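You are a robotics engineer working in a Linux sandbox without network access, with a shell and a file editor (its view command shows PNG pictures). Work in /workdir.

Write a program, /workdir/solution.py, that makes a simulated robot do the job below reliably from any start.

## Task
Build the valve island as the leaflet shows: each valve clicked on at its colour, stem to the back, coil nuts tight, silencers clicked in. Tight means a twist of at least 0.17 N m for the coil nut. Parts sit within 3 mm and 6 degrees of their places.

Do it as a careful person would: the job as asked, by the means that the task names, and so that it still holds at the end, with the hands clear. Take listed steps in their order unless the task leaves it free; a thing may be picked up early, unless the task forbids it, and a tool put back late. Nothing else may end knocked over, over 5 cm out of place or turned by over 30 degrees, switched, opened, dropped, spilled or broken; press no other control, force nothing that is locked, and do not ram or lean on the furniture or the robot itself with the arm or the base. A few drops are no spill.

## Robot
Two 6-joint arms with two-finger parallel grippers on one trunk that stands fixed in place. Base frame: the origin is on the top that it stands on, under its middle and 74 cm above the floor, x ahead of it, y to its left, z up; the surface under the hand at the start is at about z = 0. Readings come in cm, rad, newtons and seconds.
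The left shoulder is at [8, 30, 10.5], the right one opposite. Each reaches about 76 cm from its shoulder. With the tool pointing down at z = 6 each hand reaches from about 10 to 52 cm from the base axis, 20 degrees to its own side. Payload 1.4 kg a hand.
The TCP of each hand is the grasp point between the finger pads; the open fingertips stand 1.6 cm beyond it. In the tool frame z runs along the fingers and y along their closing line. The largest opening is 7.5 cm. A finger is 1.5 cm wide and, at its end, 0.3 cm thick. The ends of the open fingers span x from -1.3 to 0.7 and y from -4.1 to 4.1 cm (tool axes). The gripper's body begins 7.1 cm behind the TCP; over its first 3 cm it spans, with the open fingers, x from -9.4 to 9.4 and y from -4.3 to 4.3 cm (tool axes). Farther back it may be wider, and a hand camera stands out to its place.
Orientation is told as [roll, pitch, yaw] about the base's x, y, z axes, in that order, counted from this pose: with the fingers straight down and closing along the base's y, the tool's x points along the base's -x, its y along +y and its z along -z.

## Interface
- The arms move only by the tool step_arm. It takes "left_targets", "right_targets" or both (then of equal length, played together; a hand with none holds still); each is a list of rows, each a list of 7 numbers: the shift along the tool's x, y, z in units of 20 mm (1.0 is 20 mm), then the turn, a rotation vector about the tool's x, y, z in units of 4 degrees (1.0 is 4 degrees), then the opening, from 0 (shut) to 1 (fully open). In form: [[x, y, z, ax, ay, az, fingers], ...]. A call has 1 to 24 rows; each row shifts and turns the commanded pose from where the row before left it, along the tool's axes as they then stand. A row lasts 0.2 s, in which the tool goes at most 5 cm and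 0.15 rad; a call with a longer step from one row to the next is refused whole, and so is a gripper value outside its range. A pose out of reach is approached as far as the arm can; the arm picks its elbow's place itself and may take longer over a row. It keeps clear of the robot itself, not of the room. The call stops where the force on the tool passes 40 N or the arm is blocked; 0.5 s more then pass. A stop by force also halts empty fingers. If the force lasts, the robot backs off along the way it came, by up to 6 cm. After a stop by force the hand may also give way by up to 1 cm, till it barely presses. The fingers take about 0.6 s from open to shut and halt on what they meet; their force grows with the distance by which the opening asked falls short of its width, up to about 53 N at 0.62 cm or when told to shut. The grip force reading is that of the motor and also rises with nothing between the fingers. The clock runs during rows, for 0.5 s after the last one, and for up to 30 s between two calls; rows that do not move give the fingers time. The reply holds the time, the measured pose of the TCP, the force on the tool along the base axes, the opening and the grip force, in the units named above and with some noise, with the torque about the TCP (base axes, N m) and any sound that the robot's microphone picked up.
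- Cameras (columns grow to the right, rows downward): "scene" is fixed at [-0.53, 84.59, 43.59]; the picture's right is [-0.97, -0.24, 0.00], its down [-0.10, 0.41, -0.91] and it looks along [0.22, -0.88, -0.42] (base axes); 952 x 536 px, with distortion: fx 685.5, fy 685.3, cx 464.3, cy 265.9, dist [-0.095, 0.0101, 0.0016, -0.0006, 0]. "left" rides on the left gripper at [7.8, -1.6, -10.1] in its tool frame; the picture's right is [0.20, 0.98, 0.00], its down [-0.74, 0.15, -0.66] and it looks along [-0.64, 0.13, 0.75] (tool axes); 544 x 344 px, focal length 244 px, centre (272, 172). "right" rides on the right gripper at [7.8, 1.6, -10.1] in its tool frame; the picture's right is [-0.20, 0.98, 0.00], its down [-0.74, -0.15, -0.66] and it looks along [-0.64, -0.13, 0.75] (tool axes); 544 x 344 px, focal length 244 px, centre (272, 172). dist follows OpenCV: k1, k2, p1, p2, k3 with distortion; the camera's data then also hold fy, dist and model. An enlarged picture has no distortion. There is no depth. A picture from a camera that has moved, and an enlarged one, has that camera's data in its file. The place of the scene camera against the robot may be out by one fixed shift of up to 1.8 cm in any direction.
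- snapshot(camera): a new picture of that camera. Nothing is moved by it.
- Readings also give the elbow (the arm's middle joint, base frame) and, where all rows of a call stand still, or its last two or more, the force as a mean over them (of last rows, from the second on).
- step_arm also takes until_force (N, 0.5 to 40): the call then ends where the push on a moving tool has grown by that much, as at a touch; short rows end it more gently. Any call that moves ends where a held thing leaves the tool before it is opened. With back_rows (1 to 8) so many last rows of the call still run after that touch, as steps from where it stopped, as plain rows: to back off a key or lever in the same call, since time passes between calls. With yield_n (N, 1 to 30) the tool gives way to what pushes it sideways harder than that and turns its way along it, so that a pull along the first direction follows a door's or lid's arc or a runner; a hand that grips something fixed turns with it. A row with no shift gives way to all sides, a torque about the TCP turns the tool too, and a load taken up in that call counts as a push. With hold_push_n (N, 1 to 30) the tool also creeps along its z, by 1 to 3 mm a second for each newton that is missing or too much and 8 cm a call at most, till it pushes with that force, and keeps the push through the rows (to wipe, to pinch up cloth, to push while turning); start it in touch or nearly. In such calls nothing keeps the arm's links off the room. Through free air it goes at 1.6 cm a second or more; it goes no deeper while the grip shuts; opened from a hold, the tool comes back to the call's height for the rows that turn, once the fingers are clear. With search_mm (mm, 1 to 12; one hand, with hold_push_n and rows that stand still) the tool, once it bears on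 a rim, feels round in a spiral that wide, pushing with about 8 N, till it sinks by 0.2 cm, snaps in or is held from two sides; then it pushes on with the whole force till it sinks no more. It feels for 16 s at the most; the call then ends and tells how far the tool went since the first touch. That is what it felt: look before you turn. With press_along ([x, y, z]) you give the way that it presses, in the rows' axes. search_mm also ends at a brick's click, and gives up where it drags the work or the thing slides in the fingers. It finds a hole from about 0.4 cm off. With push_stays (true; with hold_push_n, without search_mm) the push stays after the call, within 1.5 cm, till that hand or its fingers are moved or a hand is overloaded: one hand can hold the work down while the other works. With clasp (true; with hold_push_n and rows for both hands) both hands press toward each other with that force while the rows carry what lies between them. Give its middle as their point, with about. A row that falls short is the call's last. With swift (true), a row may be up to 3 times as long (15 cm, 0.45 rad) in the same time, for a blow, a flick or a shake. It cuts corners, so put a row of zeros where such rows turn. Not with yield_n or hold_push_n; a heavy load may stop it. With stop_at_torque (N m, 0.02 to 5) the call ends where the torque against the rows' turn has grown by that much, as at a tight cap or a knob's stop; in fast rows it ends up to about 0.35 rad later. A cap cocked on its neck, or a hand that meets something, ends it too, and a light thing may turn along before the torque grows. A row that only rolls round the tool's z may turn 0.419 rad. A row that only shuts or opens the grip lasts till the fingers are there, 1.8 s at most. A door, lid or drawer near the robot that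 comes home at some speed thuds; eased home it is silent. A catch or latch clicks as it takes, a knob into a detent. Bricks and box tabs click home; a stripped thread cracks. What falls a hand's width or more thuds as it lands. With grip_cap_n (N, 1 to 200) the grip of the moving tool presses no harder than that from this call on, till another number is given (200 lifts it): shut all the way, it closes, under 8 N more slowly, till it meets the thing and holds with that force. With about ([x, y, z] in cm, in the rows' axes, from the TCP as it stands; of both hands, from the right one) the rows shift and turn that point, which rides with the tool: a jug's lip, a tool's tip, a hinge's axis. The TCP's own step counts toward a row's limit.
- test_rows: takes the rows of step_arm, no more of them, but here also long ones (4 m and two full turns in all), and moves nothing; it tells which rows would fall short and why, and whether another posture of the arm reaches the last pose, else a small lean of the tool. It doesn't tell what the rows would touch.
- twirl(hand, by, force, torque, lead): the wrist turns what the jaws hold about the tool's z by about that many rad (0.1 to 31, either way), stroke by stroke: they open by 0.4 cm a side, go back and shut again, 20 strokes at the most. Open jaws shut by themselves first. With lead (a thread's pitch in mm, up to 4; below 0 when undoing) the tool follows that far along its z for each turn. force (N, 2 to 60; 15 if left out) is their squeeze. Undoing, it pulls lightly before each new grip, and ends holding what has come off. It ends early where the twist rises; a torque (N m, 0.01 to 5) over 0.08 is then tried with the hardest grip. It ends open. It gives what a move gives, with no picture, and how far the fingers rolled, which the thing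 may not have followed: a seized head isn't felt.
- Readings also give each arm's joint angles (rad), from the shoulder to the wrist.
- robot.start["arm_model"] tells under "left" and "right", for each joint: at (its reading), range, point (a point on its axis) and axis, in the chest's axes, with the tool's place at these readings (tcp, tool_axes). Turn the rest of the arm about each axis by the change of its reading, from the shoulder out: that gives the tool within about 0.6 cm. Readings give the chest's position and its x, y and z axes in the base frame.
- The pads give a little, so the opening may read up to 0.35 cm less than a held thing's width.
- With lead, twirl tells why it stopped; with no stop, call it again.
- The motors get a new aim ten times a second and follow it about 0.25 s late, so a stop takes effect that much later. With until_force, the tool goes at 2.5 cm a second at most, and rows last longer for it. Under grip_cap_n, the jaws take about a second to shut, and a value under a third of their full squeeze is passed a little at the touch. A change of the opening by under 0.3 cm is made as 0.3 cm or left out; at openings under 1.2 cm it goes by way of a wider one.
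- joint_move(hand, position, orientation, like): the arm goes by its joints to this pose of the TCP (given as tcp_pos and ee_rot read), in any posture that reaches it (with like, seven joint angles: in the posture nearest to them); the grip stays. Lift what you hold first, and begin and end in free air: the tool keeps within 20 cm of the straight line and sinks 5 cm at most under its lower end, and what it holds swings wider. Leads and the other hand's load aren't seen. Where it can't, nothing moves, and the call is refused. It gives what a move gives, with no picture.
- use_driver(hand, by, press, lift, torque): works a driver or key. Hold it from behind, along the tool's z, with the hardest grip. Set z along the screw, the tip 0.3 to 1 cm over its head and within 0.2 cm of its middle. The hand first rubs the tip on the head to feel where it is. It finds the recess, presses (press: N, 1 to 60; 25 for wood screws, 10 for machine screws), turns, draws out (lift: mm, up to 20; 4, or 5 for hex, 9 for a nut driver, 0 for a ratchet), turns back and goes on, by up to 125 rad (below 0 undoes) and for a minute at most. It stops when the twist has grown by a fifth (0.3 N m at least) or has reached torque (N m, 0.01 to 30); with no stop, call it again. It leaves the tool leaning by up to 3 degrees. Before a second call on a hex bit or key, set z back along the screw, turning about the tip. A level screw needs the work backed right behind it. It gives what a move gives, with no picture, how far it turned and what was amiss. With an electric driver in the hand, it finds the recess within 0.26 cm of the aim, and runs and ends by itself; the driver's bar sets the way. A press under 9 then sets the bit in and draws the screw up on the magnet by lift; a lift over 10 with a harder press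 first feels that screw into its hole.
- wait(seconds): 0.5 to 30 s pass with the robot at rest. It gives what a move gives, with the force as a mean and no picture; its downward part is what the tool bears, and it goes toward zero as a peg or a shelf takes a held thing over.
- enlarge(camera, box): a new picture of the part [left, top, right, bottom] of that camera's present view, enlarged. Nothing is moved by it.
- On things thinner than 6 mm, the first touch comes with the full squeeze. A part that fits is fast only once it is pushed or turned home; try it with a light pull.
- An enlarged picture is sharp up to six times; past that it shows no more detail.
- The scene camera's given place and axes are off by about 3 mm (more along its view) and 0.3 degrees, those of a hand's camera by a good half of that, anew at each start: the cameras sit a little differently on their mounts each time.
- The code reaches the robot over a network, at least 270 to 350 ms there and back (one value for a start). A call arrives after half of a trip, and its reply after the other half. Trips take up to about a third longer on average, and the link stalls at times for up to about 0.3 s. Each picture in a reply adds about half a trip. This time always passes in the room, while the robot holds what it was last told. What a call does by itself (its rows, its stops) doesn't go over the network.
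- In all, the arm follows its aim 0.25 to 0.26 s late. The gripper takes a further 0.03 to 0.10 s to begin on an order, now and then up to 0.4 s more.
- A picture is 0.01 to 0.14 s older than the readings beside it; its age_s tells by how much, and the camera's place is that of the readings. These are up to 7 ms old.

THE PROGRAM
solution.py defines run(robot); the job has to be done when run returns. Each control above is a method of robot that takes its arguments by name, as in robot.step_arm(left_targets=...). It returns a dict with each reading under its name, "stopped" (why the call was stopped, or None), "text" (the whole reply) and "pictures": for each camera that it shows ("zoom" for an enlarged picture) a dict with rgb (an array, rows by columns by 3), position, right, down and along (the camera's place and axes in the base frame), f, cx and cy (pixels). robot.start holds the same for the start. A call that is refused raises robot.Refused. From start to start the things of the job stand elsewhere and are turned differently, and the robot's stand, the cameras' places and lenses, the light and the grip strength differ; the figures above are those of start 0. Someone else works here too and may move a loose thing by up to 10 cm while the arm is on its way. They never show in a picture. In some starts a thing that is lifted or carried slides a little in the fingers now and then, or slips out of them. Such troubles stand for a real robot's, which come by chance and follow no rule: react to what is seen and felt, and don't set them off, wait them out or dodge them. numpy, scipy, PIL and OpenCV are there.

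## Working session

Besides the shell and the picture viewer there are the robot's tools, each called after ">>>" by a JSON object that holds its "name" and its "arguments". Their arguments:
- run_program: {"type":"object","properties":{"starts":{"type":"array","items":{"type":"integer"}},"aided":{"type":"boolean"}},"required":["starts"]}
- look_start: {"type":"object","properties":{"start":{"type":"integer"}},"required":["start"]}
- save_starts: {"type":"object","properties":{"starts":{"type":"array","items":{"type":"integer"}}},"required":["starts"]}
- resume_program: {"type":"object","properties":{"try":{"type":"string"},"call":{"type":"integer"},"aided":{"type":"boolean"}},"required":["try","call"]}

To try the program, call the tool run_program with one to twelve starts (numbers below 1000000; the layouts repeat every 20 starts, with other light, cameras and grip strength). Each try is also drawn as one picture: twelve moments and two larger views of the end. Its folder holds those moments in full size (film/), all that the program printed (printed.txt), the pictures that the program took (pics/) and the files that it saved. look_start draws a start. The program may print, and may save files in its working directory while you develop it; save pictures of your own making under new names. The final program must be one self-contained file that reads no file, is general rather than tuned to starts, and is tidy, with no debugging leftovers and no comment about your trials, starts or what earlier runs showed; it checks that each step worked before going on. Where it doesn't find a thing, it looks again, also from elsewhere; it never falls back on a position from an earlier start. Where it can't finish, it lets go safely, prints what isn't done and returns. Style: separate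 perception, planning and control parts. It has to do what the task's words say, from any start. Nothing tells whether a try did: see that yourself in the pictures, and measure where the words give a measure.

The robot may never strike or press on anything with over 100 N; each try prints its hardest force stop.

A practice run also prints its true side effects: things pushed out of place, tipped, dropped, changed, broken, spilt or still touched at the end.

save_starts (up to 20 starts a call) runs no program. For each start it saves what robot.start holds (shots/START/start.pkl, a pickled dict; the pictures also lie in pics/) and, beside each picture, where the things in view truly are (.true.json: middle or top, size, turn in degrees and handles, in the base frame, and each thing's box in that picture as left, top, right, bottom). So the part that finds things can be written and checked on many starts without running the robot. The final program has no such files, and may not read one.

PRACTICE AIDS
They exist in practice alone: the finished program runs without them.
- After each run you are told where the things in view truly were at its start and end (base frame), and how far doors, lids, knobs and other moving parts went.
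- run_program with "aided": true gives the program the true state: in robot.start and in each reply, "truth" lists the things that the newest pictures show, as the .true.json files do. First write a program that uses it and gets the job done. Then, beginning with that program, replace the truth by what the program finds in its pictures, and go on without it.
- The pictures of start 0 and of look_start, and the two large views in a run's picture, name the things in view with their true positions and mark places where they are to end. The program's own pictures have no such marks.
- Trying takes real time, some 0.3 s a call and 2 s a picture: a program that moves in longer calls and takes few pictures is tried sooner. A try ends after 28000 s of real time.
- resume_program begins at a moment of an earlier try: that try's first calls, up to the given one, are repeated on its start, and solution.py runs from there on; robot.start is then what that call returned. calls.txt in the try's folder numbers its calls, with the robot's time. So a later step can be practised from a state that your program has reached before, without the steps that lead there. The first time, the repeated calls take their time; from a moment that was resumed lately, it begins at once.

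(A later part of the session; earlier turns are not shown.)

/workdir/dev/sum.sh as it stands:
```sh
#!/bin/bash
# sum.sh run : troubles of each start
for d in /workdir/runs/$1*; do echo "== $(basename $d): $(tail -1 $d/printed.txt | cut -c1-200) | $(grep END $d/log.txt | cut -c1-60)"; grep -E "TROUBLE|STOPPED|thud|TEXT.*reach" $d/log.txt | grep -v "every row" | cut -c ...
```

```bash
cd /workdir; cat src/d_detect* | sed -n 1,240p; cat dev/g5.py; cat dev/st.py
```

```text
# ======================================================================================
# Perception: finding things in one picture
# ======================================================================================

FIELD_LOW, FIELD_HIGH = np.array([-6.0, -62.0]), np.array([66.0, 70.0])
UNTELLING = ("none", "any", "mirror")


class Shot:
    """A picture from a hand's camera, with the arm's posture and opening when it was taken."""

    def __init__(self, picture, hand, width, calibration, balance=None):
        self.hand, self.width, self.calibration = hand, width, calibration
        self.view = View(picture, balance)
        self.q = calibration.chains[hand].backward(read_camera(picture) @ inverse(calibration.mounts[hand]))
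        self.colours = Colours(cv2.GaussianBlur(self.view.rgb, (0, 0), max(0.6, self.view.f / 400)))
        self.sighted = None

    @property
    def camera(self):
        """The camera's true pose: by the manifold where that was sighted, else by the calibration."""
        if self.sighted is None:
            return self.calibration.camera(self.hand, self.q)
        return self.calibration.manifold() @ inverse(self.sighted)

    @property
    def tool(self):
        return self.camera @ inverse(self.calibration.mount(self.hand))

    def hand_bodies(self):
        return hand_bodies(self.tool, self.width)

    def pixels(self, points):
        return self.view.project(moved(inverse(self.camera), points))

    def rays(self, pixels):
        return self.view.rays(pixels) @ self.camera[:3, :3].T

    def on_level(self, pixels, height):
        rays, eye = self.rays(pixels), self.camera[:3, 3]
        return eye + rays * (height - eye[2]) / np.minimum(rays[:, 2:], -1e-3)

    def sees(self, points, bodies=()):
        """Which points lie in the picture, hidden neither by the hand nor by other bodies."""
        offsets = np.atleast_2d(points) - self.camera[:3, 3]
        distance = np.linalg.norm(offsets, axis=1)
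        depth = cast(self.hand_bodies() + list(bodies), self.camera[:3, 3], offsets / distance[:, None])[0]
        return self.view.inside(self.pixels(np.atleast_2d(points)), 2) & (depth > distance - 0.2)

    def covered(self, bodies, margin=1, but=()):
        """A mask of the pixels that bodies cover, but for their faces of some materials."""
        columns, rows = np.meshgrid(*(np.arange(2, n, 4) for n in self.view.size))
        what = cast(bodies, self.camera[:3, 3], self.rays(np.c_[columns.ravel(), rows.ravel()]))[1]
        mask = ~np.isin(materials(bodies, what), ("none", *but)).reshape(rows.shape)
        mask = cv2.dilate(mask.astype(np.uint8), np.ones((2 * margin + 1,) * 2))
        return cv2.resize(mask, tuple(self.view.size.tolist()), interpolation=cv2.INTER_NEAREST) > 0


def round_kernel(size):
    return cv2.getStructuringElement(cv2.MORPH_ELLIPSE, (size, size))


def patches(shot, colour, hidden, height=1.5, narrowest=1.5, largest=45):
    """The middles of the patches of a colour, as places at a height above the table."""
    grid = np.stack(np.meshgrid(*(np.arange(a, b, 0.2) for a, b in zip(FIELD_LOW, FIELD_HIGH)), indexing="ij"), -1)
    pixels = shot.pixels(np.dstack([grid, np.full(grid.shape[:2], height)]))
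    like = shot.view.sample(pixels, (shot.colours.like(colour) * ~hidden).astype(np.float32))
    mask = ((like > 0.4) & shot.view.inside(pixels)).astype(np.uint8)
    if narrowest:
        mask = cv2.morphologyEx(mask, cv2.MORPH_CLOSE, round_kernel(7))
        mask = cv2.morphologyEx(mask, cv2.MORPH_OPEN, round_kernel(int(narrowest / 0.2)))
    _, _, stats, middles = cv2.connectedComponentsWithStats(mask)
    return [np.r_[FIELD_LOW + 0.2 * middle[::-1], height]
            for area, middle in zip(stats[1:, cv2.CC_STAT_AREA] * 0.04, middles[1:]) if 0.4 < area < largest]


def manifold_guesses(shot):
    """Poses and colour orders of the manifold, from pairs of coloured tabs that have the mat before them."""
    hidden, mat = shot.covered(shot.hand_bodies(), 0), shot.colours.like("mat").astype(np.float32)
    tabs = {c: [p for p in patches(shot, c, hidden, DECK - 0.2, 0, 9)
                if shot.view.sample(shot.pixels(p - np.outer((1.5, 2, 3), X))[None], mat).max() > 0.5] for c in COLOURS}
    for order in itertools.permutations(COLOURS):
        for i, j in itertools.combinations(range(3), 2):
            for first, second in itertools.product(tabs[order[i]], tabs[order[j]]):
                row = first - second
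                if abs(np.linalg.norm(row) / (STATIONS[i] - STATIONS[j]) - 1) < 0.17 and row[1] > 2 * abs(row[0]):
                    R = about(2, math.atan2(-row[0], row[1]))
                    yield frame((first + second) * (0.5, 0.5, 0) + R @ (3.4, -(STATIONS[i] + STATIONS[j]) / 2, 0), R), order


class Window:
    """A coarse grid of pixels round a place, on which the colours of a shape at rest are tried."""

    STEP, SLIDE = 0.25, 8

    def __init__(self, shot, place, reach, others):
        self.shot, self.eye = shot, shot.camera[:3, 3]
        local = moved(inverse(shot.camera), place)
        self.spacing = self.STEP * shot.view.f / local[2]
        half = int(reach * np.linalg.norm(local) / local[2] / self.STEP) + 1 + self.SLIDE
        steps = np.arange(-half, half + 1) * self.spacing
        self.middle = shot.pixels(place)
        self.grid = self.middle + np.stack(np.meshgrid(steps, steps), -1)
        rays = shot.rays(self.grid.reshape(-1, 2))
        open_view = cast(others, self.eye, rays)[0] > np.linalg.norm(local) - 0.5
        self.open = open_view.reshape(self.grid.shape[:2]) & shot.view.inside(self.grid)
        self.colours = Colours(shot.view.sample(self.grid, cv2.blur(shot.view.rgb, (max(1, int(self.spacing)),) * 2)))
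        self.inner = rays.reshape(*self.grid.shape[:2], 3)[self.SLIDE:-self.SLIDE, self.SLIDE:-self.SLIDE]
        self.gains = {}

    def best_place(self, shape, pose, pivot):
        """Slides a pose to where its colours fit best. Returns the area that they gain, and the pose."""
        what = cast([(shape, pose)], self.eye, self.inner.reshape(-1, 3))[1]
        faces = materials([(shape, pose)], what).reshape(self.inner.shape[:2])
        score = np.zeros((2 * self.SLIDE + 1,) * 2, np.float32)
        for material in set(np.unique(faces)) - set(UNTELLING):
            if material not in self.gains:
                gain = self.colours.like(material) - (0.7 if material in ("steel", "knurl") else 0.45)
                self.gains[material] = (gain * self.open).astype(np.float32)
            score += cv2.matchTemplate(self.gains[material], (faces == material).astype(np.float32), cv2.TM_CCORR)
        row, column = np.unravel_index(score.argmax(), score.shape)
        point = moved(pose, pivot)
        pixel = self.shot.pixels(point) + (np.array([column, row]) - self.SLIDE) * self.spacing
        return score.max() * self.STEP ** 2, shifted(pose, self.shot.on_level(pixel, point[2])[0] - point)


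def resting_guesses(shot, kind, place, ways, others, count=4):
    """Of the ways of resting (number, level) near a place, the few poses whose colours agree best with the picture."""
    reach = np.linalg.norm(kind.shape.corners - kind.body, axis=1).max()
    pixel, tried = shot.pixels(place), []
    windows = {level: Window(shot, shot.on_level(pixel, max(place[2], level + 0.6))[0], reach, others) for _, level in ways}
    for number, level in ways:
        (rest, period), window = kind.rests[number], windows[level]
        spot = shot.on_level(pixel, level + moved(rest, kind.body)[2])[0]
        for yaw in np.arange(0, max(period - 0.01, 0.01), 18 * DEG):
            pose = frame((spot[0], spot[1], level), about(2, yaw)) @ rest
            tried.append((*window.best_place(kind.shape, pose, kind.body), (number, level), yaw, period + 1e-6))
    tried.sort(key=lambda t: -t[0])
    chosen = []
    for gain, pose, way, yaw, period in tried:
        apart = [abs((yaw - y + period / 2) % period - period / 2) for _, w, y in chosen if w == way]
        if gain > max(0.5, (0.8 if apart else 0.6) * tried[0][0]) and min(apart, default=HALF) > 25 * DEG:
            chosen.append((pose, way, yaw))
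    return [(pose, way[0]) for pose, way, _ in chosen[:count]]


def resting_doubt(pose, shift, yaw, height=0.05, tilt=0.4 * DEG):
    """Covariance of a small step of a thing that may slide and turn on what carries it."""
    turn = adjoint(frame(R=pose[:3, :3].T))
    return turn @ spread((shift, shift, height), (tilt, tilt, yaw)) @ turn.T


def colour_agreement(shot, shape, pose, others):
    """The share of a shape's picture that has the right colours, and the share of it that is in sight."""
    corners = shot.pixels(moved(pose, shape.corners))
    grid = np.stack(np.meshgrid(*np.linspace(corners.min(0), corners.max(0), 28).T), -1)
    rays, eye = shot.rays(grid.reshape(-1, 2)), shot.camera[:3, 3]
    depth, what = cast([(shape, pose)], eye, rays)
    faces = materials([(shape, pose)], what)
    telling = ~np.isin(faces, UNTELLING)
    in_sight = telling & (depth < cast(others, eye, rays)[0] + 0.05) & shot.view.inside(grid).ravel()
    colours = Colours(shot.view.sample(grid))
    agreeing = sum(colours.like(m).ravel()[in_sight & (faces == m)].sum() for m in np.unique(faces[in_sight]))
    return agreeing / (in_sight.sum() + 1e-9), in_sight.sum() / (telling.sum() + 1e-9)


def fit_part(shot, shape, pose, covariance, others):
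    """Fits a part by its edges. The fit's quality also counts its colours, and its share tells how much was in sight."""
    fit = fit_model(shot.view, shot.camera, shape, pose, covariance, others, count=150)
    agreement, fit.share = colour_agreement(shot, shape, fit.pose, others)
    fit.quality = math.sqrt(fit.quality) * agreement
    return fit


def fit_leaning(shot, kind, pose, others):
    """Fits a part that may have come to rest aslant, against something else."""
    pivot = moved(pose, kind.body)
    starts = [frame(pivot, rotation(22 * DEG * axis)) @ frame(-pivot) @ pose for axis in (0 * X, X, -X, Y, -Y)]
    return max((fit_part(shot, kind.shape, start, resting_doubt(start, 0.4, 7 * DEG, 0.35, 9 * DEG), others)
                for start in starts), key=lambda fit: fit.quality)


def face_picture(shot, pose, across, up, others):
    """Grey values on a grid over the -x face of a coil, and the face's height in pixels; zero if it does not show well."""
    across, up = np.broadcast_arrays(across, up)
    points = moved(pose, COIL.body + np.stack([np.full(up.shape, -1.41), -across, up], -1))
    facing = -pose[:3, 0] @ unit(shot.camera[:3, 3] - points.mean((0, 1)))
    shows = facing > 0.15 and shot.sees(points.reshape(-1, 3)[::up.size // 50 + 1], others).mean() > 0.9
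    height = np.linalg.norm(np.ptp(shot.pixels(moved(pose, [(-1.41, 0, 0), (-1.41, 0, COIL_HEIGHT)])), axis=0))
    return shot.view.sample(shot.pixels(points)).mean(2) + 0.03, height * shows, ramp(facing, 0.15, 0.35)


def label_evidence(shot, pose, others):
    """Above zero if a coil's -x face shows the light label, the more so with its text upright; below zero if it does not."""
    grey, height, square = face_picture(shot, pose, np.linspace(-0.9, 0.9, 13), np.c_[[-1.05, -0.9, -0.25, 0, 0.25, 0.9, 1.05]], others)
    light = np.clip((np.percentile(grey[2:5], 70) / np.median(grey[[0, 1, 5, 6]]) - 1.4) / 0.3, -1, 2)
    upright = 0.0
    if light > 0.5 and height > 25:
        text = cv2.putText(np.zeros((30, 80), np.float32), "24 V", (2, 26), cv2.FONT_HERSHEY_SIMPLEX, 0.98, 1, 3)
        text = cv2.GaussianBlur(text, (0, 0), 2)
        grey = face_picture(shot, pose, np.linspace(-1, 1, 80), np.c_[np.linspace(0.37, -0.37, 30)], others)[0]
        upright = np.subtract(*(np.corrcoef(-grey.ravel(), way.ravel())[0, 1] for way in (text, text[::-1, ::-1])))
    return square * (ramp(height, 5, 21) * light + ramp(height, 25, 50) * np.clip(3 * upright, -1, 1))


def hole_evidence(shot, pose, others):
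    """Above zero if a coil's -x face shows the mouth of its hole, below zero if that face is plain."""
    ring = np.outer((0.15, 0.3, 0.45, 0.9, 1.1), np.exp(1j * np.linspace(0, FULL, 16, endpoint=False)))
    grey, height, square = face_picture(shot, pose, ring.real, ring.imag, others)
    darkest, lightest = np.percentile(grey[:3], (15, 85)) / np.median(grey[3:])
    return square * ramp(height, 12, 30) * np.clip((0.85 - darkest) / 0.1, -1.5, 1.5 if lightest < 1.5 else 0)


def coil_evidence(shot, pose, others, upset):
    """How much a picture speaks for each of the turns of a cube being the one to a coil's true pose."""
    if not upset:
        return np.array([label_evidence(shot, pose @ turn, others) for turn in CUBE[:4]] + [-9.0] * 20)
    ends = [frame(COIL.body) @ turned(Y * angle) @ frame(-COIL.body) for angle in (QUARTER, -QUARTER)]
    return np.array([label_evidence(shot, pose @ turn, others) + sum(hole_evidence(shot, pose @ turn @ end, others) for end in ends)
                     for turn in CUBE])


def lens_of(picture):
    return {"size": np.array(picture["rgb"].shape[1::-1]), "centre": (picture["cx"], picture["cy"]), "f": picture["f"]}


def zoom_box(lens, points):
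    """The part of a picture, of the picture's own shape, that holds points given in the camera's frame."""
    size = lens["size"]
    pixels = np.clip(lens["centre"] + lens["f"] * points[:, :2] / np.maximum(points[:, 2:], 1), 0, size)
    extent = np.rint(size * np.clip((np.ptp(pixels, axis=0) / size).max(), 0.25, 1))
    corner = np.rint(np.clip((pixels.min(0) + pixels.max(0) - extent) / 2, 0, size - extent))
    return np.r_[corner, corner + extent].astype(int).tolist()
# replay of held silencer fits
from rp import *
def log(*a): print('   ',*a)
import lib
class S(Shot):
    def __init__(s,f):
        p=dict(f['pic']);p['rgb']=cv2.imdecode(p['rgb'],1);s.view=View(p,f['balance']);s.f=f;s.width=f['width']
    camera=property(lambda s:s.f['camera']);tool=property(lambda s:s.f['tool'])
K={k.name:k for k in NEEDED}
for d in sorted(glob.glob('/workdir/runs/05[0-2]*')):
    run=os.path.basename(d)
    if not os.path.exists(d+'/fits.pkl') or not os.path.exists(d+'/state_survey.pkl'): continue
    w=None
    for f in fits(run):
        if f['name'] not in K or f['q']>.76 or f['width']>K[f['name']].pinches[-1].width+.3 or np.linalg.norm(moved(f['pose'],K[f['name']].body)-f['tool'][:3,3])>3 or f['width']<1: continue
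        w=w or state(run,'survey');sc=w.scene;s=S(f)
        sc.parts=[Part(K[k],p,1) for k,p in f['parts'] if np.linalg.norm(p[:3,3]-f['pose'][:3,3])>2]
        part=Part(K[f['name']],f['pose'],1);part.grip=inverse(f['tool'])@f['pose'];sc.parts.append(part)
        g=sc.fit_held(s,part);q=fit_part(s,part.kind.shape,s.tool@g,spread(.02,.002),sc.surroundings(s,part)).quality
        print(run,f['n'],f['name'],'%.2f -> %.2f'%(f['q'],q),'swing %d'%(57*angle_between(g[:3,2],part.grip[:3,2])))
from lib import *
_l=open('/workdir/dev/logp.py').read()
DEV={}
exec(_l[_l.index('def load_state'):_l.index('def err(')].replace('Spy(robot)','robot'))
class R: start=None
def state(run,name):
    global STATE_DATA
    d=glob.glob('/workdir/runs/%s'%run)[0];STATE_DATA=open('%s/state_%s.pkl'%(d,name),'rb').read()
    w=resumed(R(),'')
    for p in w.scene.parts:
        if p.mounted: p.pose=seat_pose(w.scene,p.kind,p.seat)
    return w
def fits(run):
    out=[];f=open('/workdir/runs/%s/fits.pkl'%run,'rb')
    while True:
        try: out.append(pickle.load(f))
        except EOFError: return out
```

```bash
cd /workdir; dev/sum.sh 053 14
```

```text
== 053_start105: The valve island is built. | [2191 c917 p126] END real 1752 s cpu 141
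[460 c214 p44] TROUBLE the yellow valve has moved
== 053_start109: The valve island is built. | [2077 c885 p125] END real 1581 s cpu 121
[275 c118 p29] TROUBLE the gasket has moved
[432 c200 p41] TROUBLE the red valve has moved
[1626 c707 p102] TROUBLE the coil nut has moved
== 053_start112: The valve island is built. | [2005 c884 p120] END real 1606 s cpu 125
[350 c166 p37] TROUBLE the red valve has moved
[1497 c675 p97]    TEXT left hand would fall short: row 1 (row 1: the arm would meet the robot's body; short by 0.8 cm and 0.035 rad; another posture of the arm reaches t
[1497 c675 p97] TROUBLE the left arm would meet the robot
[1501 c678 p97]    TEXT left hand would fall short: row 6, 7, 8, 9 (row 6: the arm would meet the robot's body; short by 0.7 cm and 0.017 rad; no clear posture reaches th
[1501 c678 p97] TROUBLE the left arm would meet the robot
== 053_start113: The valve island is built. | [2222 c966 p136] END real 1749 s cpu 129
[594 c290 p53] TROUBLE the blue valve has moved
[620 c308 p56] TROUBLE the blue valve cannot be mounted from its grip
[2094 c900 p126] TROUBLE the silencer is not where it was
== 053_start114: The valve island is built. | [2417 c1080 p142] END real 1802 s cpu 128
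[2004 c865 p113] TROUBLE the right hand does not get to its place
[2050 c887 p114] TROUBLE the left hand does not get to its place
[2097 c908 p115] TROUBLE the right hand does not get to its place
[2292 c1013 p131] TROUBLE the silencer has swung in the fingers
== 053_start115: The valve island is built. | [1919 c824 p112] END real 1580 s cpu 100
== 053_start116: Not done: the silencer does not go on; not mounted: 2 x silencer | [3847 c2058 p334] END real 2722 s cpu 160
[189 c71 p20] TROUBLE the left hand does not get to its place
[708 c366 p68] TROUBLE the coil is not where it was
[2071 c913 p130] TROUBLE the silencer does not go on
[2241 c1022 p149] TROUBLE the silencer does not go on
[2404 c1128 p168] TROUBLE the silencer does not go on
[2574 c1237 p187] TROUBLE the silencer does not go on
[2732 c1339 p206] TROUBLE the silencer does not go on
[2902 c1448 p225] TROUBLE the silencer does not go on
[3073 c1558 p244] TROUBLE the silencer does not go on
[3231 c1660 p263] TROUBLE the silencer does not go on
[3394 c1765 p282] TROUBLE the silencer does not go on
[3551 c1867 p301] TROUBLE the silencer does not go on
[3700 c1964 p318] TROUBLE the silencer does not go on
[3823 c2045 p332] TROUBLE the silencer does not go on
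== 053_start117: The valve island is built. | [1998 c871 p127] END real 1569 s cpu 120
== 053_start118: The valve island is built. | [2086 c881 p125] END real 1663 s cpu 159
[735 c357 p67] TROUBLE the coil is not where it was
[1605 c699 p105]    TEXT left hand would fall short: row 6 (row 6: the arm would meet the robot's body; short by 0.4 cm and 0.0 rad; no clear posture reaches the last pos
[1605 c699 p105] TROUBLE the left arm would meet the robot
[1609 c702 p105]    TEXT left hand would fall short: row 3, 4, 5 (row 3: the arm would meet the robot's body; short by 0.3 cm and 0.017 rad; no clear posture reaches the 
[1609 c702 p105] TROUBLE the left arm would meet the robot
[1616 c705 p105]    TEXT left hand would fall short: row 4, 5, 6, 7 (row 4: the arm would meet the robot's body; short by 1.2 cm and 0.035 rad; no clear posture reaches t
[1616 c705 p105] TROUBLE the left arm would meet the robot
[1616 c706 p105]    TEXT left hand would fall short: row 5, 6, 7 (row 5: the arm would meet the robot's body; short by 1.7 cm and 0.0 rad; no clear posture reaches the la
[1616 c706 p105] TROUBLE the left arm would meet the robot
[1616 c707 p105]    TEXT left hand would fall short: row 3, 4, 5, 7, 8 (row 3: the arm would meet the robot's body; short by 0.6 cm and 0.087 rad; no clear posture reache
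[1616 c707 p105] TROUBLE the left arm would meet the robot
[1616 c708 p105]    TEXT left hand would fall short: row 8, 9, 10, 11, 12 (row 8: the arm would meet the robot's body; short by 1.1 cm and 0.087 rad; no clear posture rea
[1616 c708 p105] TROUBLE the left arm would meet the robot
[1616 c709 p105]    TEXT left hand would fall short: row 14, 15 (row 14: the arm would meet the robot's body; short by 1.2 cm and 0.052 rad; no clear posture reaches the 
== 053_start119: The valve island is built. | [2219 c992 p128] END real 1667 s cpu 119
[240 c101 p26] TROUBLE the gasket cannot be mounted from its grip
[890 c446 p77] TROUBLE the right hand does not get to its place
[892 c448 p77]    STOPPED step_arm stopped in row 5 (right hand): the held thing left the tool; the commanded pose is now the measured one
[910 c463 p78] TROUBLE the right hand does not get to its place
[912 c465 p78]    STOPPED step_arm stopped in row 4 (right hand): the held thing left the tool; the commanded pose is now the measured one
[931 c480 p79] TROUBLE the right hand does not get to its place
[933 c482 p79]    STOPPED step_arm stopped in row 5 (right hand): the held thing left the tool; the commanded pose is now the measured one
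[958 c500 p80] TROUBLE the right hand does not get to its place
[960 c502 p80]    STOPPED step_arm stopped in row 4 (right hand): the held thing left the tool; the commanded pose is now the measured one
[2133 c947 p121] TROUBLE the silencer is not where it was
== 053_start120: The valve island is built. | [1976 c827 p110] END real 1551 s cpu 111
== 053_start121: The valve island is built. | [2043 c889 p130] END real 1654 s cpu 136
[635 c315 p61] TROUBLE the coil was not gripped well
[646 c323 p63] TROUBLE the coil is not where it was
[1506 c670 p102]    TEXT left hand would fall short: row 13, 14, 15 (row 13: the arm would meet the robot's body; short by 1.2 cm and 0.017 rad; another posture of the ar
[1506 c670 p102] TROUBLE the left arm would meet the robot
```

```bash
cd /workdir/runs; grep -n "" 053_start119/log.txt | sed -n '/c42[0-9] /,/c52[0-9] /p' | cut -c1-220 | head -70
```

```text
119:[845 c421 p75]     unsettled [ 0.01 -0.16 -0.  ] 4 [0.84 0.25 1.51 1.17 1.74 0.83]
120:[849 c423 p75]   entered [-0.16  0.17  2.66  0.71  0.51  0.01] [1.7, -2.0, 1.4]
121:[864 c431 p76]   off seat coil q 0.74 0.79 share 0.91 [ 0.04  0.03 -0.05 -0.23 -0.1   0.3 ] TRUTH [30.2, 3.7, 7.4] yaw -90.0 tilt 0 err [ 0.01 -0.12 -0.05]
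122:[864 c431 p76] STATE p8
123:[876 c437 p77] take coil right shift [ 0.1  -0.25 -0.04] tilt 7 open 3.5 q 0.95 TRUTH [35.8, -14.8, 1.4] yaw 89.0 tilt 0 err [-0.14 -0.1  -0.22] -> 0.0
124:[890 c446 p77]     unsettled [-0.7  -0.24 -1.19] 5 [0.38 0.31 1.82 1.09 1.67 1.97]
125:[890 c446 p77] TROUBLE the right hand does not get to its place
126:[890 c446 p77] STATE t446
127:[892 c448 p77]    STOPPED step_arm stopped in row 5 (right hand): the held thing left the tool; the commanded pose is now the measured one
128:[897 c454 p78] take coil right shift [ 0.07  0.18 -0.01] tilt 7 open 3.5 q 0.94 TRUTH [35.9, -14.6, 1.4] yaw 88.0 tilt 0 err [-0.18 -0.12 -0.23] -> 0.0
129:[910 c463 p78]     unsettled [-0.77 -0.11 -1.2 ] 5 [0.39 0.32 1.81 1.1  1.68 2.  ]
130:[910 c463 p78] TROUBLE the right hand does not get to its place
131:[910 c463 p78] STATE t463
132:[912 c465 p78]    STOPPED step_arm stopped in row 4 (right hand): the held thing left the tool; the commanded pose is now the measured one
133:[918 c471 p79] take coil right shift [0.09 0.2  0.01] tilt 7 open 3.5 q 0.94 TRUTH [36.0, -14.4, 1.4] yaw 88.0 tilt 0 err [-0.19 -0.12 -0.22] -> 0.0
134:[931 c480 p79]     unsettled [-0.66 -0.06 -1.22] 5 [0.4  0.33 1.8  1.11 1.68 2.01]
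135:[931 c480 p79] TROUBLE the right hand does not get to its place
136:[931 c480 p79] STATE t480
137:[933 c482 p79]    STOPPED step_arm stopped in row 5 (right hand): the held thing left the tool; the commanded pose is now the measured one
138:[940 c488 p80] take coil right shift [ 0.11  0.25 -0.01] tilt 7 open 3.5 q 0.94 TRUTH [36.1, -14.2, 1.4] yaw 85.0 tilt 0 err [-0.18 -0.07 -0.23] -> 0.0
139:[958 c500 p80]     unsettled [-0.64 -0.23 -1.76] 5 [0.4  0.32 1.81 1.09 1.66 2.05]
140:[958 c500 p80] TROUBLE the right hand does not get to its place
141:[958 c500 p80] STATE t500
142:[960 c502 p80]    STOPPED step_arm stopped in row 4 (right hand): the held thing left the tool; the commanded pose is now the measured one
143:[971 c509 p81] take coil right shift [0.04 0.43 0.04] tilt 0 open 4.8 q 0.93 TRUTH [36.0, -13.9, 1.4] yaw 85.0 tilt 0 err [-0.04  0.06 -0.19] -> None
144:[981 c516 p81]   at grasp [-0.05 -0.02 -0.01] width 2.74 2.8 52.7
145:[984 c518 p82]   grip q 0.92 share 1.00 [ 0.03 -0.03 -0.08  0.53  0.22  0.64]
146:[989 c521 p83]   grip q 0.93 share 0.99 [-0.   -0.01  0.   -0.   -0.02  0.12]
```

```bash
cd /workdir/runs; sed -n '/c84[0-9] /,$p' 053_start114/log.txt | cut -c1-220 | head -90
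```

```text
[1955 c841 p111]   entered [-0.04  0.13  0.42  0.49  0.08 -0.  ] [-0.7, -0.8, 1.5]
[1957 c842 p111]    push 10 [ 0.21  0.12 -0.09] [-1.2, 0.2, 10.4] False
[1959 c843 p111]    push 13 [ 0.22  0.17 -0.13] [0.6, -1.3, 14.3] False
[1961 c844 p111]    TEXT heard: snap
[1961 c844 p111]    push 16 [ 0.19  0.09 -0.22] [-0.8, -1.1, 17.6] True
[1967 c848 p112]   off seat silencer q 0.90 0.90 share 1.00 [ 0.   -0.02  0.03  0.42 -0.33  0.  ] TRUTH [29.2, 23.6, 3.7] yaw -149.0 tilt 0 err [ 0.19 -0.03  0.03]
[1967 c848 p112] STATE p13
[1991 c856 p113] take silencer right shift [ 0.16 -0.25 -0.  ] tilt 10 open 5.7 q 0.84 TRUTH [43.4, 1.3, 0.9] yaw 55.0 tilt 91 err [ 0.43 -0.24  0.02] -> None
[2004 c865 p113]     unsettled [ 0.12 -0.12 -1.11] 5 [ 0.84  0.87  1.01  1.25  1.75 -1.72]
[2004 c865 p113] TROUBLE the right hand does not get to its place
[2004 c865 p113] STATE t865
[2037 c878 p114] take silencer left shift [-0.11  0.1   0.05] tilt 14 open 2.5 q 0.88 TRUTH [43.4, 1.3, 0.9] yaw 55.0 tilt 91 err [ 0.33 -0.14  0.06] -> None
[2050 c887 p114]     unsettled [-0.03  0.05 -1.05] 5 [ 0.82  0.95  0.86  1.37  1.84 -1.4 ]
[2050 c887 p114] TROUBLE the left hand does not get to its place
[2050 c887 p114] STATE t887
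[2082 c898 p115] take silencer right shift [ 0.14 -0.11 -0.04] tilt 10 open 5.7 q 0.85 TRUTH [43.4, 1.3, 0.9] yaw 55.0 tilt 91 err [ 0.46 -0.26  0.02] -> None
[2097 c908 p115]     unsettled [ 0.21  0.22 -1.16] 5 [ 0.84  0.86  1.02  1.25  1.76 -1.72]
[2097 c908 p115] TROUBLE the right hand does not get to its place
[2097 c908 p115] STATE t908
[2129 c920 p116] take silencer left shift [ 0.03 -0.09  0.06] tilt 14 open 2.5 q 0.87 TRUTH [43.5, 1.1, 0.9] yaw -30.0 tilt 91 err [ 0.41 -0.16  0.07] -> None
[2143 c929 p116]     unsettled [ 0.13 -0.15  0.14] 5 [ 0.82  0.98  0.85  1.36  1.82 -1.39]
[2145 c930 p116]   at grasp [-0.13  0.15 -0.14] width 1.68 1.8 54.3
[2148 c932 p117]   grip q 0.90 share 0.94 [-0.31  0.03 -0.32  0.03 -0.6  -0.45]
[2160 c936 p118]   grip q 0.87 share 0.95 [-0.01  0.    0.01 -0.07  0.36  0.24]
[2186 c948 p119] take silencer right shift [ 0.52 -0.15 -0.19] tilt 45 open 3.8 q 0.74 TRUTH [40.3, -0.2, 0.9] yaw 154.0 tilt 91 err [ 0.2   0.07 -0.14] -> -10.85
[2194 c954 p119]   at grasp [-0.01 -0.01 -0.07] width 1.65 1.8 53.9
[2197 c956 p120]   grip q 0.82 share 0.97 [-0.41 -0.02  0.66  1.9  13.76  1.38]
[2208 c960 p121]   grip q 0.82 share 0.97 [-0.04 -0.07  0.08  0.16 -0.9   0.04]
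[2214 c964 p122]   grip q 0.81 share 0.97 [-0.01  0.01  0.01 -0.08 -0.05 -0.04]
[2214 c964 p122]   over [ 0.08  0.05  1.63  0.05 -0.08  0.  ] TRUTH [29.6, 1.5, 5.5] yaw -55.0 tilt 14 err [-0.1   0.47 -0.17]
[2221 c968 p122]     unsettled [-0.11 -0.   -0.  ] 4 [0.61 0.28 1.89 0.8  1.04 1.83]
[2225 c970 p122]   entered [ 0.11 -0.03  1.03  0.06 -0.25 -0.  ] [0.4, 1.4, 8.1]
[2227 c971 p122]    push 10 [-0.14 -0.1   0.86] [1.6, -2.2, 17.0] False
[2229 c972 p122]    push 13 [-0.2  -0.07  0.79] [0.3, -1.3, 19.5] False
[2231 c973 p122]    push 16 [-0.26 -0.08  0.64] [-1.3, -2.4, 22.1] False
[2233 c974 p122]    push 19 [-0.46 -0.21  0.21] [-0.5, -2.0, 22.9] False
[2234 c975 p122]    push 22 [-0.49 -0.18  0.09] [0.9, -0.8, 26.0] False
[2234 c977 p124]   grip q 0.82 share 0.97 [ 0.08  0.06  0.08 -0.05  0.21  0.02]
[2239 c980 p125]   grip q 0.79 share 0.97 [-0.01  0.01 -0.08 -0.01  0.34 -0.  ]
[2247 c984 p125]     unsettled [-0.06 -0.14 -0.08] 3 [0.62 0.29 1.87 0.82 1.04 1.82]
[2247 c985 p126]   grip q 0.78 share 0.97 [-0.02  0.   -0.01  0.04 -0.12  0.03]
[2247 c985 p126]   over [-0.17  0.14  1.86 -0.24  0.11 -0.  ] TRUTH [29.7, 1.6, 5.8] yaw -56.0 tilt 19 err [-0.14  0.64 -0.25]
[2255 c989 p126]   entered [ 0.14 -0.04  0.94 -0.06 -0.63 -0.  ] [-1.3, -1.4, 7.0]
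[2257 c990 p126]    push 10 [-0.04 -0.07  0.78] [-0.4, -1.8, 17.3] False
[2259 c991 p126]    push 13 [-0.1  -0.07  0.71] [-0.5, -2.1, 18.5] False
[2261 c992 p126]    push 16 [-0.23 -0.15  0.48] [-0.4, -1.3, 21.9] False
[2262 c993 p126]    push 19 [-0.37 -0.17  0.17] [-0.8, -0.9, 22.4] False
[2264 c994 p126]    push 22 [-0.35 -0.2  -0.12] [-1.1, 1.2, 23.9] False
[2264 c996 p128]   grip q 0.79 share 0.97 [ 0.09  0.03 -0.01 -0.02  0.64  0.02]
[2269 c999 p129]   grip q 0.77 share 0.98 [ 0.06  0.   -0.14  0.22 -0.08  0.13]
[2275 c1003 p130]   grip q 0.78 share 0.98 [ 0.03 -0.   -0.09  0.05  0.77  0.04]
[2275 c1003 p130]   over [-0.01  0.17  1.89  0.4   1.04 -0.  ] TRUTH [29.9, 1.2, 5.7] yaw -56.0 tilt 28 err [-0.21  0.83 -0.11]
[2283 c1007 p130]     unsettled [-0.24 -0.14 -0.29] 4 [0.61 0.3  1.84 0.83 1.06 1.79]
[2287 c1009 p130]   entered [ 0.24  0.13  0.93 -0.04 -0.57  0.  ] [2.4, 0.1, 9.1]
[2288 c1010 p130]    push 10 [0.05 0.06 0.6 ] [-0.2, -1.2, 16.0] False
[2290 c1011 p130]    push 13 [-0.12  0.32  0.09] [-3.1, 1.9, 14.3] False
[2292 c1012 p130]    push 16 [-0.17 -0.05 -0.73] [-0.4, 1.4, 16.6] False
[2292 c1013 p131]   grip q 0.89 share 0.92 [  0.92  -0.04   0.12  -1.84 -51.22  -2.32]
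[2292 c1013 p131] TROUBLE the silencer has swung in the fingers
[2292 c1013 p131] STATE t1013
[2294 c1015 p132]   grip q 0.88 share 0.92 [ 0.01  0.   -0.01  0.01 -0.24  0.09]
[2305 c1019 p133]   grip q 0.87 share 0.92 [ 0.01 -0.    0.    0.03 -0.2   0.2 ]
[2321 c1028 p134] take silencer right shift [-0.12 -0.22 -0.13] tilt 45 open 3.8 q 0.82 TRUTH [25.9, -6.1, 0.9] yaw 154.0 tilt 91 err [ 0.43 -0.04 -0.08] -> -10.85
[2333 c1036 p134]   at grasp [-0.05  0.   -0.03] width 1.65 1.8 54.8
[2335 c1038 p135]   grip q 0.77 share 0.93 [-0.16  0.    0.08 -0.17 -0.39 -0.17]
[2346 c1042 p136]   grip q 0.89 share 0.94 [-0.02 -0.02 -0.08  0.22  0.14  0.2 ]
[2353 c1046 p136]     unsettled [-0.03  0.03  0.16] 3 [0.55 0.34 1.98 0.66 0.8  1.82]
[2353 c1047 p137]   grip q 0.89 share 0.94 [ 0.01 -0.   -0.06 -0.    0.01 -0.01]
[2353 c1047 p137]   over [-0.07 -0.05  1.56 -0.34  0.11 -0.  ] TRUTH [29.2, 2.1, 5.3] yaw -58.0 tilt 1 err [ 0.19 -0.08 -0.04]
[2361 c1051 p137]   entered [ 0.07 -0.16  0.05 -0.62 -0.98 -0.  ] [0.9, 1.3, 2.3]
[2363 c1052 p137]    push 10 [-0.05 -0.15 -0.26] [-0.5, -1.2, 13.1] False
[2365 c1053 p137]    push 13 [-0.15 -0.15 -0.31] [1.5, -0.9, 14.3] False
[2365 c1054 p138]   grip q 0.86 share 0.94 [ 0.02  0.01  0.02  0.03 -0.08  0.04]
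[2372 c1058 p139]   off seat silencer q 0.77 0.78 share 1.00 [-0.02  0.06  0.12  0.46  0.51 -0.01] TRUTH [29.2, 2.0, 3.8] yaw -58.0 tilt 0 err [ 0.22 -0.01  0.02]
[2394 c1068 p140]     unsettled [ 0.13 -0.18  0.05] 3 [0.76 0.4  1.51 1.23 1.57 1.24]
[2398 c1070 p140]    push 10 [ 0.2  -0.02  0.02] [-0.8, -0.7, 12.2] False
[2399 c1071 p140]    push 13 [ 0.24  0.02 -0.02] [-0.9, 1.0, 14.3] False
[2401 c1072 p140]    TEXT heard: snap
[2401 c1072 p140]    push 16 [ 0.22 -0.01 -0.11] [0.1, 0.3, 17.4] True
[2406 c1075 p141]   off seat silencer q 0.89 0.90 share 1.00 [ 0.02  0.04  0.03  0.09 -0.51 -0.  ] TRUTH [29.2, 2.0, 3.7] yaw -58.0 tilt 0 err [ 0.21 -0.02  0.03]
[2406 c1075 p141] STATE p14
[2411 c1078 p142]   off seat coil q 0.74 0.77 share 0.67 [ 0.03 -0.01  0.07  0.82 -1.67 -1.1 ] TRUTH [30.2, 7.0, 7.4] yaw -92.0 tilt 0 err [ 0.2  -0.04  0.07]
[2411 c1078 p142]   off seat coil q 0.82 0.87 share 0.76 [ 0.04 -0.    0.04 -0.16  0.7  -0.33] TRUTH [30.2, 18.6, 7.4] yaw -91.0 tilt 0 err [ 0.23 -0.01  0.04]
[2411 c1078 p142]   off seat coil q 0.82 0.81 share 0.72 [ 0.04 -0.02  0.03  0.58  0.65  0.14] TRUTH [30.2, 12.8, 7.4] yaw -91.0 tilt 0 err [ 0.24 -0.04  0.03]
[2411 c1078 p142]   off seat red valve q 0.84 0.84 share 0.70 [ 0.02  0.01  0.    0.11  0.32 -0.88] TRUTH [29.2, 18.6, 6.4] yaw -91.0 tilt 0 err [ 0.2  -0.01 -0.05]
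[2411 c1078 p142]   off seat yellow valve q 0.81 0.83 share 0.66 [ 0.01  0.03  0.05  0.17  0.23 -0.22] TRUTH [29.2, 12.8, 6.4] yaw -90.0 tilt 0 err [0.21 0.01 0.  ]
[2411 c1078 p142]   off seat blue valve q 0.89 0.89 share 0.61 [ 0.01 -0.01  0.07  0.49 -0.26 -1.02] TRUTH [29.2, 7.0, 6.4] yaw -91.0 tilt 0 err [ 0.2  -0.05  0.02]
[2411 c1078 p142]   off seat coil nut q 0.87 0.91 share 0.72 [-0.01 -0.04  0.03 -0.48  0.55 -0.02] TRUTH [30.2, 7.0, 9.5] yaw -133.0 tilt 0 err [ 0.2  -0.04 -0.02]
[2411 c1078 p142]   off seat coil nut q 0.88 0.88 share 1.00 [ 0.   -0.01  0.03 -0.53  0.05  0.03] TRUTH [30.2, 12.8, 9.5] yaw -174.0 tilt 0 err [ 0.19 -0.01 -0.02]
[2411 c1078 p142]   off seat coil nut q 0.87 0.88 share 0.99 [ 0.02 -0.04 -0.   -0.2  -0.09  0.01] TRUTH [30.2, 18.6, 9.5] yaw -111.0 tilt 0 err [ 0.19 -0.04 -0.05]
```

```bash
cd /workdir/runs; for d in 05[0-3]*; do awk -v d=$d '/take silencer/{t=$0; n=0} /grip q/&&t{if(n==0){g=$0}; n++} /  over /&&t{ if (t ~ /tilt (3|4|5)[0-9] open/) {split(t,a," "); match(t,/tilt [0-9]+/); tt=substr(t,RSTART,RLENGTH); match($0,/tilt [0-9]+/); print d, tt, "|", substr(g,1,100), "| true", substr($0,RSTART,RLENGTH)}; t=""}' $d/log.txt; done
```

```text
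051_start29 tilt 45 | [2301 c1049 p144]   grip q 0.64 share 0.94 [-0.02 -0.03  0.02 -0.18 -0.19 -0.21] | true tilt 1
052_start102 tilt 45 | [1876 c791 p112]   grip q 0.69 share 0.90 [ 0.03  0.06  0.01 -0.12 -0.54 -0.07] | true tilt 1
052_start102 tilt 45 | [2004 c855 p123]   grip q 0.73 share 0.95 [-0.08  0.11  0.1   0.1  -0.03  0.19] | true tilt 1
052_start103 tilt 45 | [1906 c831 p119]   grip q 0.54 share 0.95 [ 0.11  0.04 -0.01 -0.14 -0.26 -0.11] | true tilt 0
052_start108 tilt 45 | [1739 c730 p105]   grip q 0.67 share 0.96 [ 0.08 -0.1  -0.05  0.14 -0.05  0.05] | true tilt 1
052_start108 tilt 45 | [1843 c792 p114]   grip q 0.76 share 0.92 [ 0.15 -0.1   0.04 -0.23 -1.58 -0.32] | true tilt 1
052_start110 tilt 45 | [1883 c783 p112]   grip q 0.73 share 0.93 [ 0.04  0.    0.04 -0.02 -0.02 -0.02] | true tilt 0
052_start111 tilt 45 | [1908 c797 p111]   grip q 0.87 share 0.92 [ 0.2  -0.08 -0.05  0.38 -0.06  0.31] | true tilt 0
052_start111 tilt 45 | [2042 c870 p123]   grip q 0.74 share 0.94 [-0.1  -0.09  0.22 -0.12 -0.23 -0.2 ] | true tilt 1
052_start25 tilt 45 | [1954 c839 p127]   grip q 0.72 share 0.92 [-0.08 -0.01  0.03 -0.12 -0.25 -0.13] | true tilt 0
052_start29 tilt 45 | [1912 c819 p118]   grip q 0.70 share 0.94 [-0.06 -0.02  0.02 -0.15 -0.62 -0.17] | true tilt 40
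053_start105 tilt 45 | [2118 c878 p119]   grip q 0.81 share 0.96 [ 0.12  0.07  0.02 -0.22 -0.13 -0.15] | true tilt 2
053_start109 tilt 45 | [2005 c853 p118]   grip q 0.64 share 0.93 [ 0.07  0.02  0.16 -0.17 -0.23 -0.16] | true tilt 1
053_start113 tilt 45 | [2171 c941 p132]   grip q 0.73 share 0.93 [-0.   -0.01  0.01  0.06 -0.21  0.05] | true tilt 1
053_start114 tilt 45 | [2197 c956 p120]   grip q 0.82 share 0.97 [-0.41 -0.02  0.66  1.9  13.76  1.38] | true tilt 14
053_start114 tilt 45 | [2335 c1038 p135]   grip q 0.77 share 0.93 [-0.16  0.    0.08 -0.17 -0.39 -0.17] | true tilt 1
053_start116 tilt 45 | [1900 c809 p112]   grip q 0.87 share 0.97 [-0.48 -0.01  0.21  3.21 12.48  2.31] | true tilt 14
053_start117 tilt 45 | [1837 c781 p112]   grip q 0.75 share 0.95 [ 0.13  0.02  0.1  -0.04  0.14 -0.02] | true tilt 1
053_start117 tilt 37 | [1936 c838 p120]   grip q 0.69 share 0.97 [ 0.14  0.14 -0.22  0.06 -0.75  0.23] | true tilt 1
053_start118 tilt 37 | [2036 c856 p121]   grip q 0.83 share 0.89 [ 0.09  0.16  0.05 -0.05 -0.51  0.11] | true tilt 1
053_start119 tilt 45 | [2156 c962 p124]   grip q 0.85 share 0.96 [ 0.22 -0.03  0.23  0.07 -0.27  0.05] | true tilt 1
053_start121 tilt 45 | [1994 c865 p125]   grip q 0.72 share 0.93 [-0.2  -0.02 -0.07  0.   -0.61 -0.01] | true tilt 1
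```

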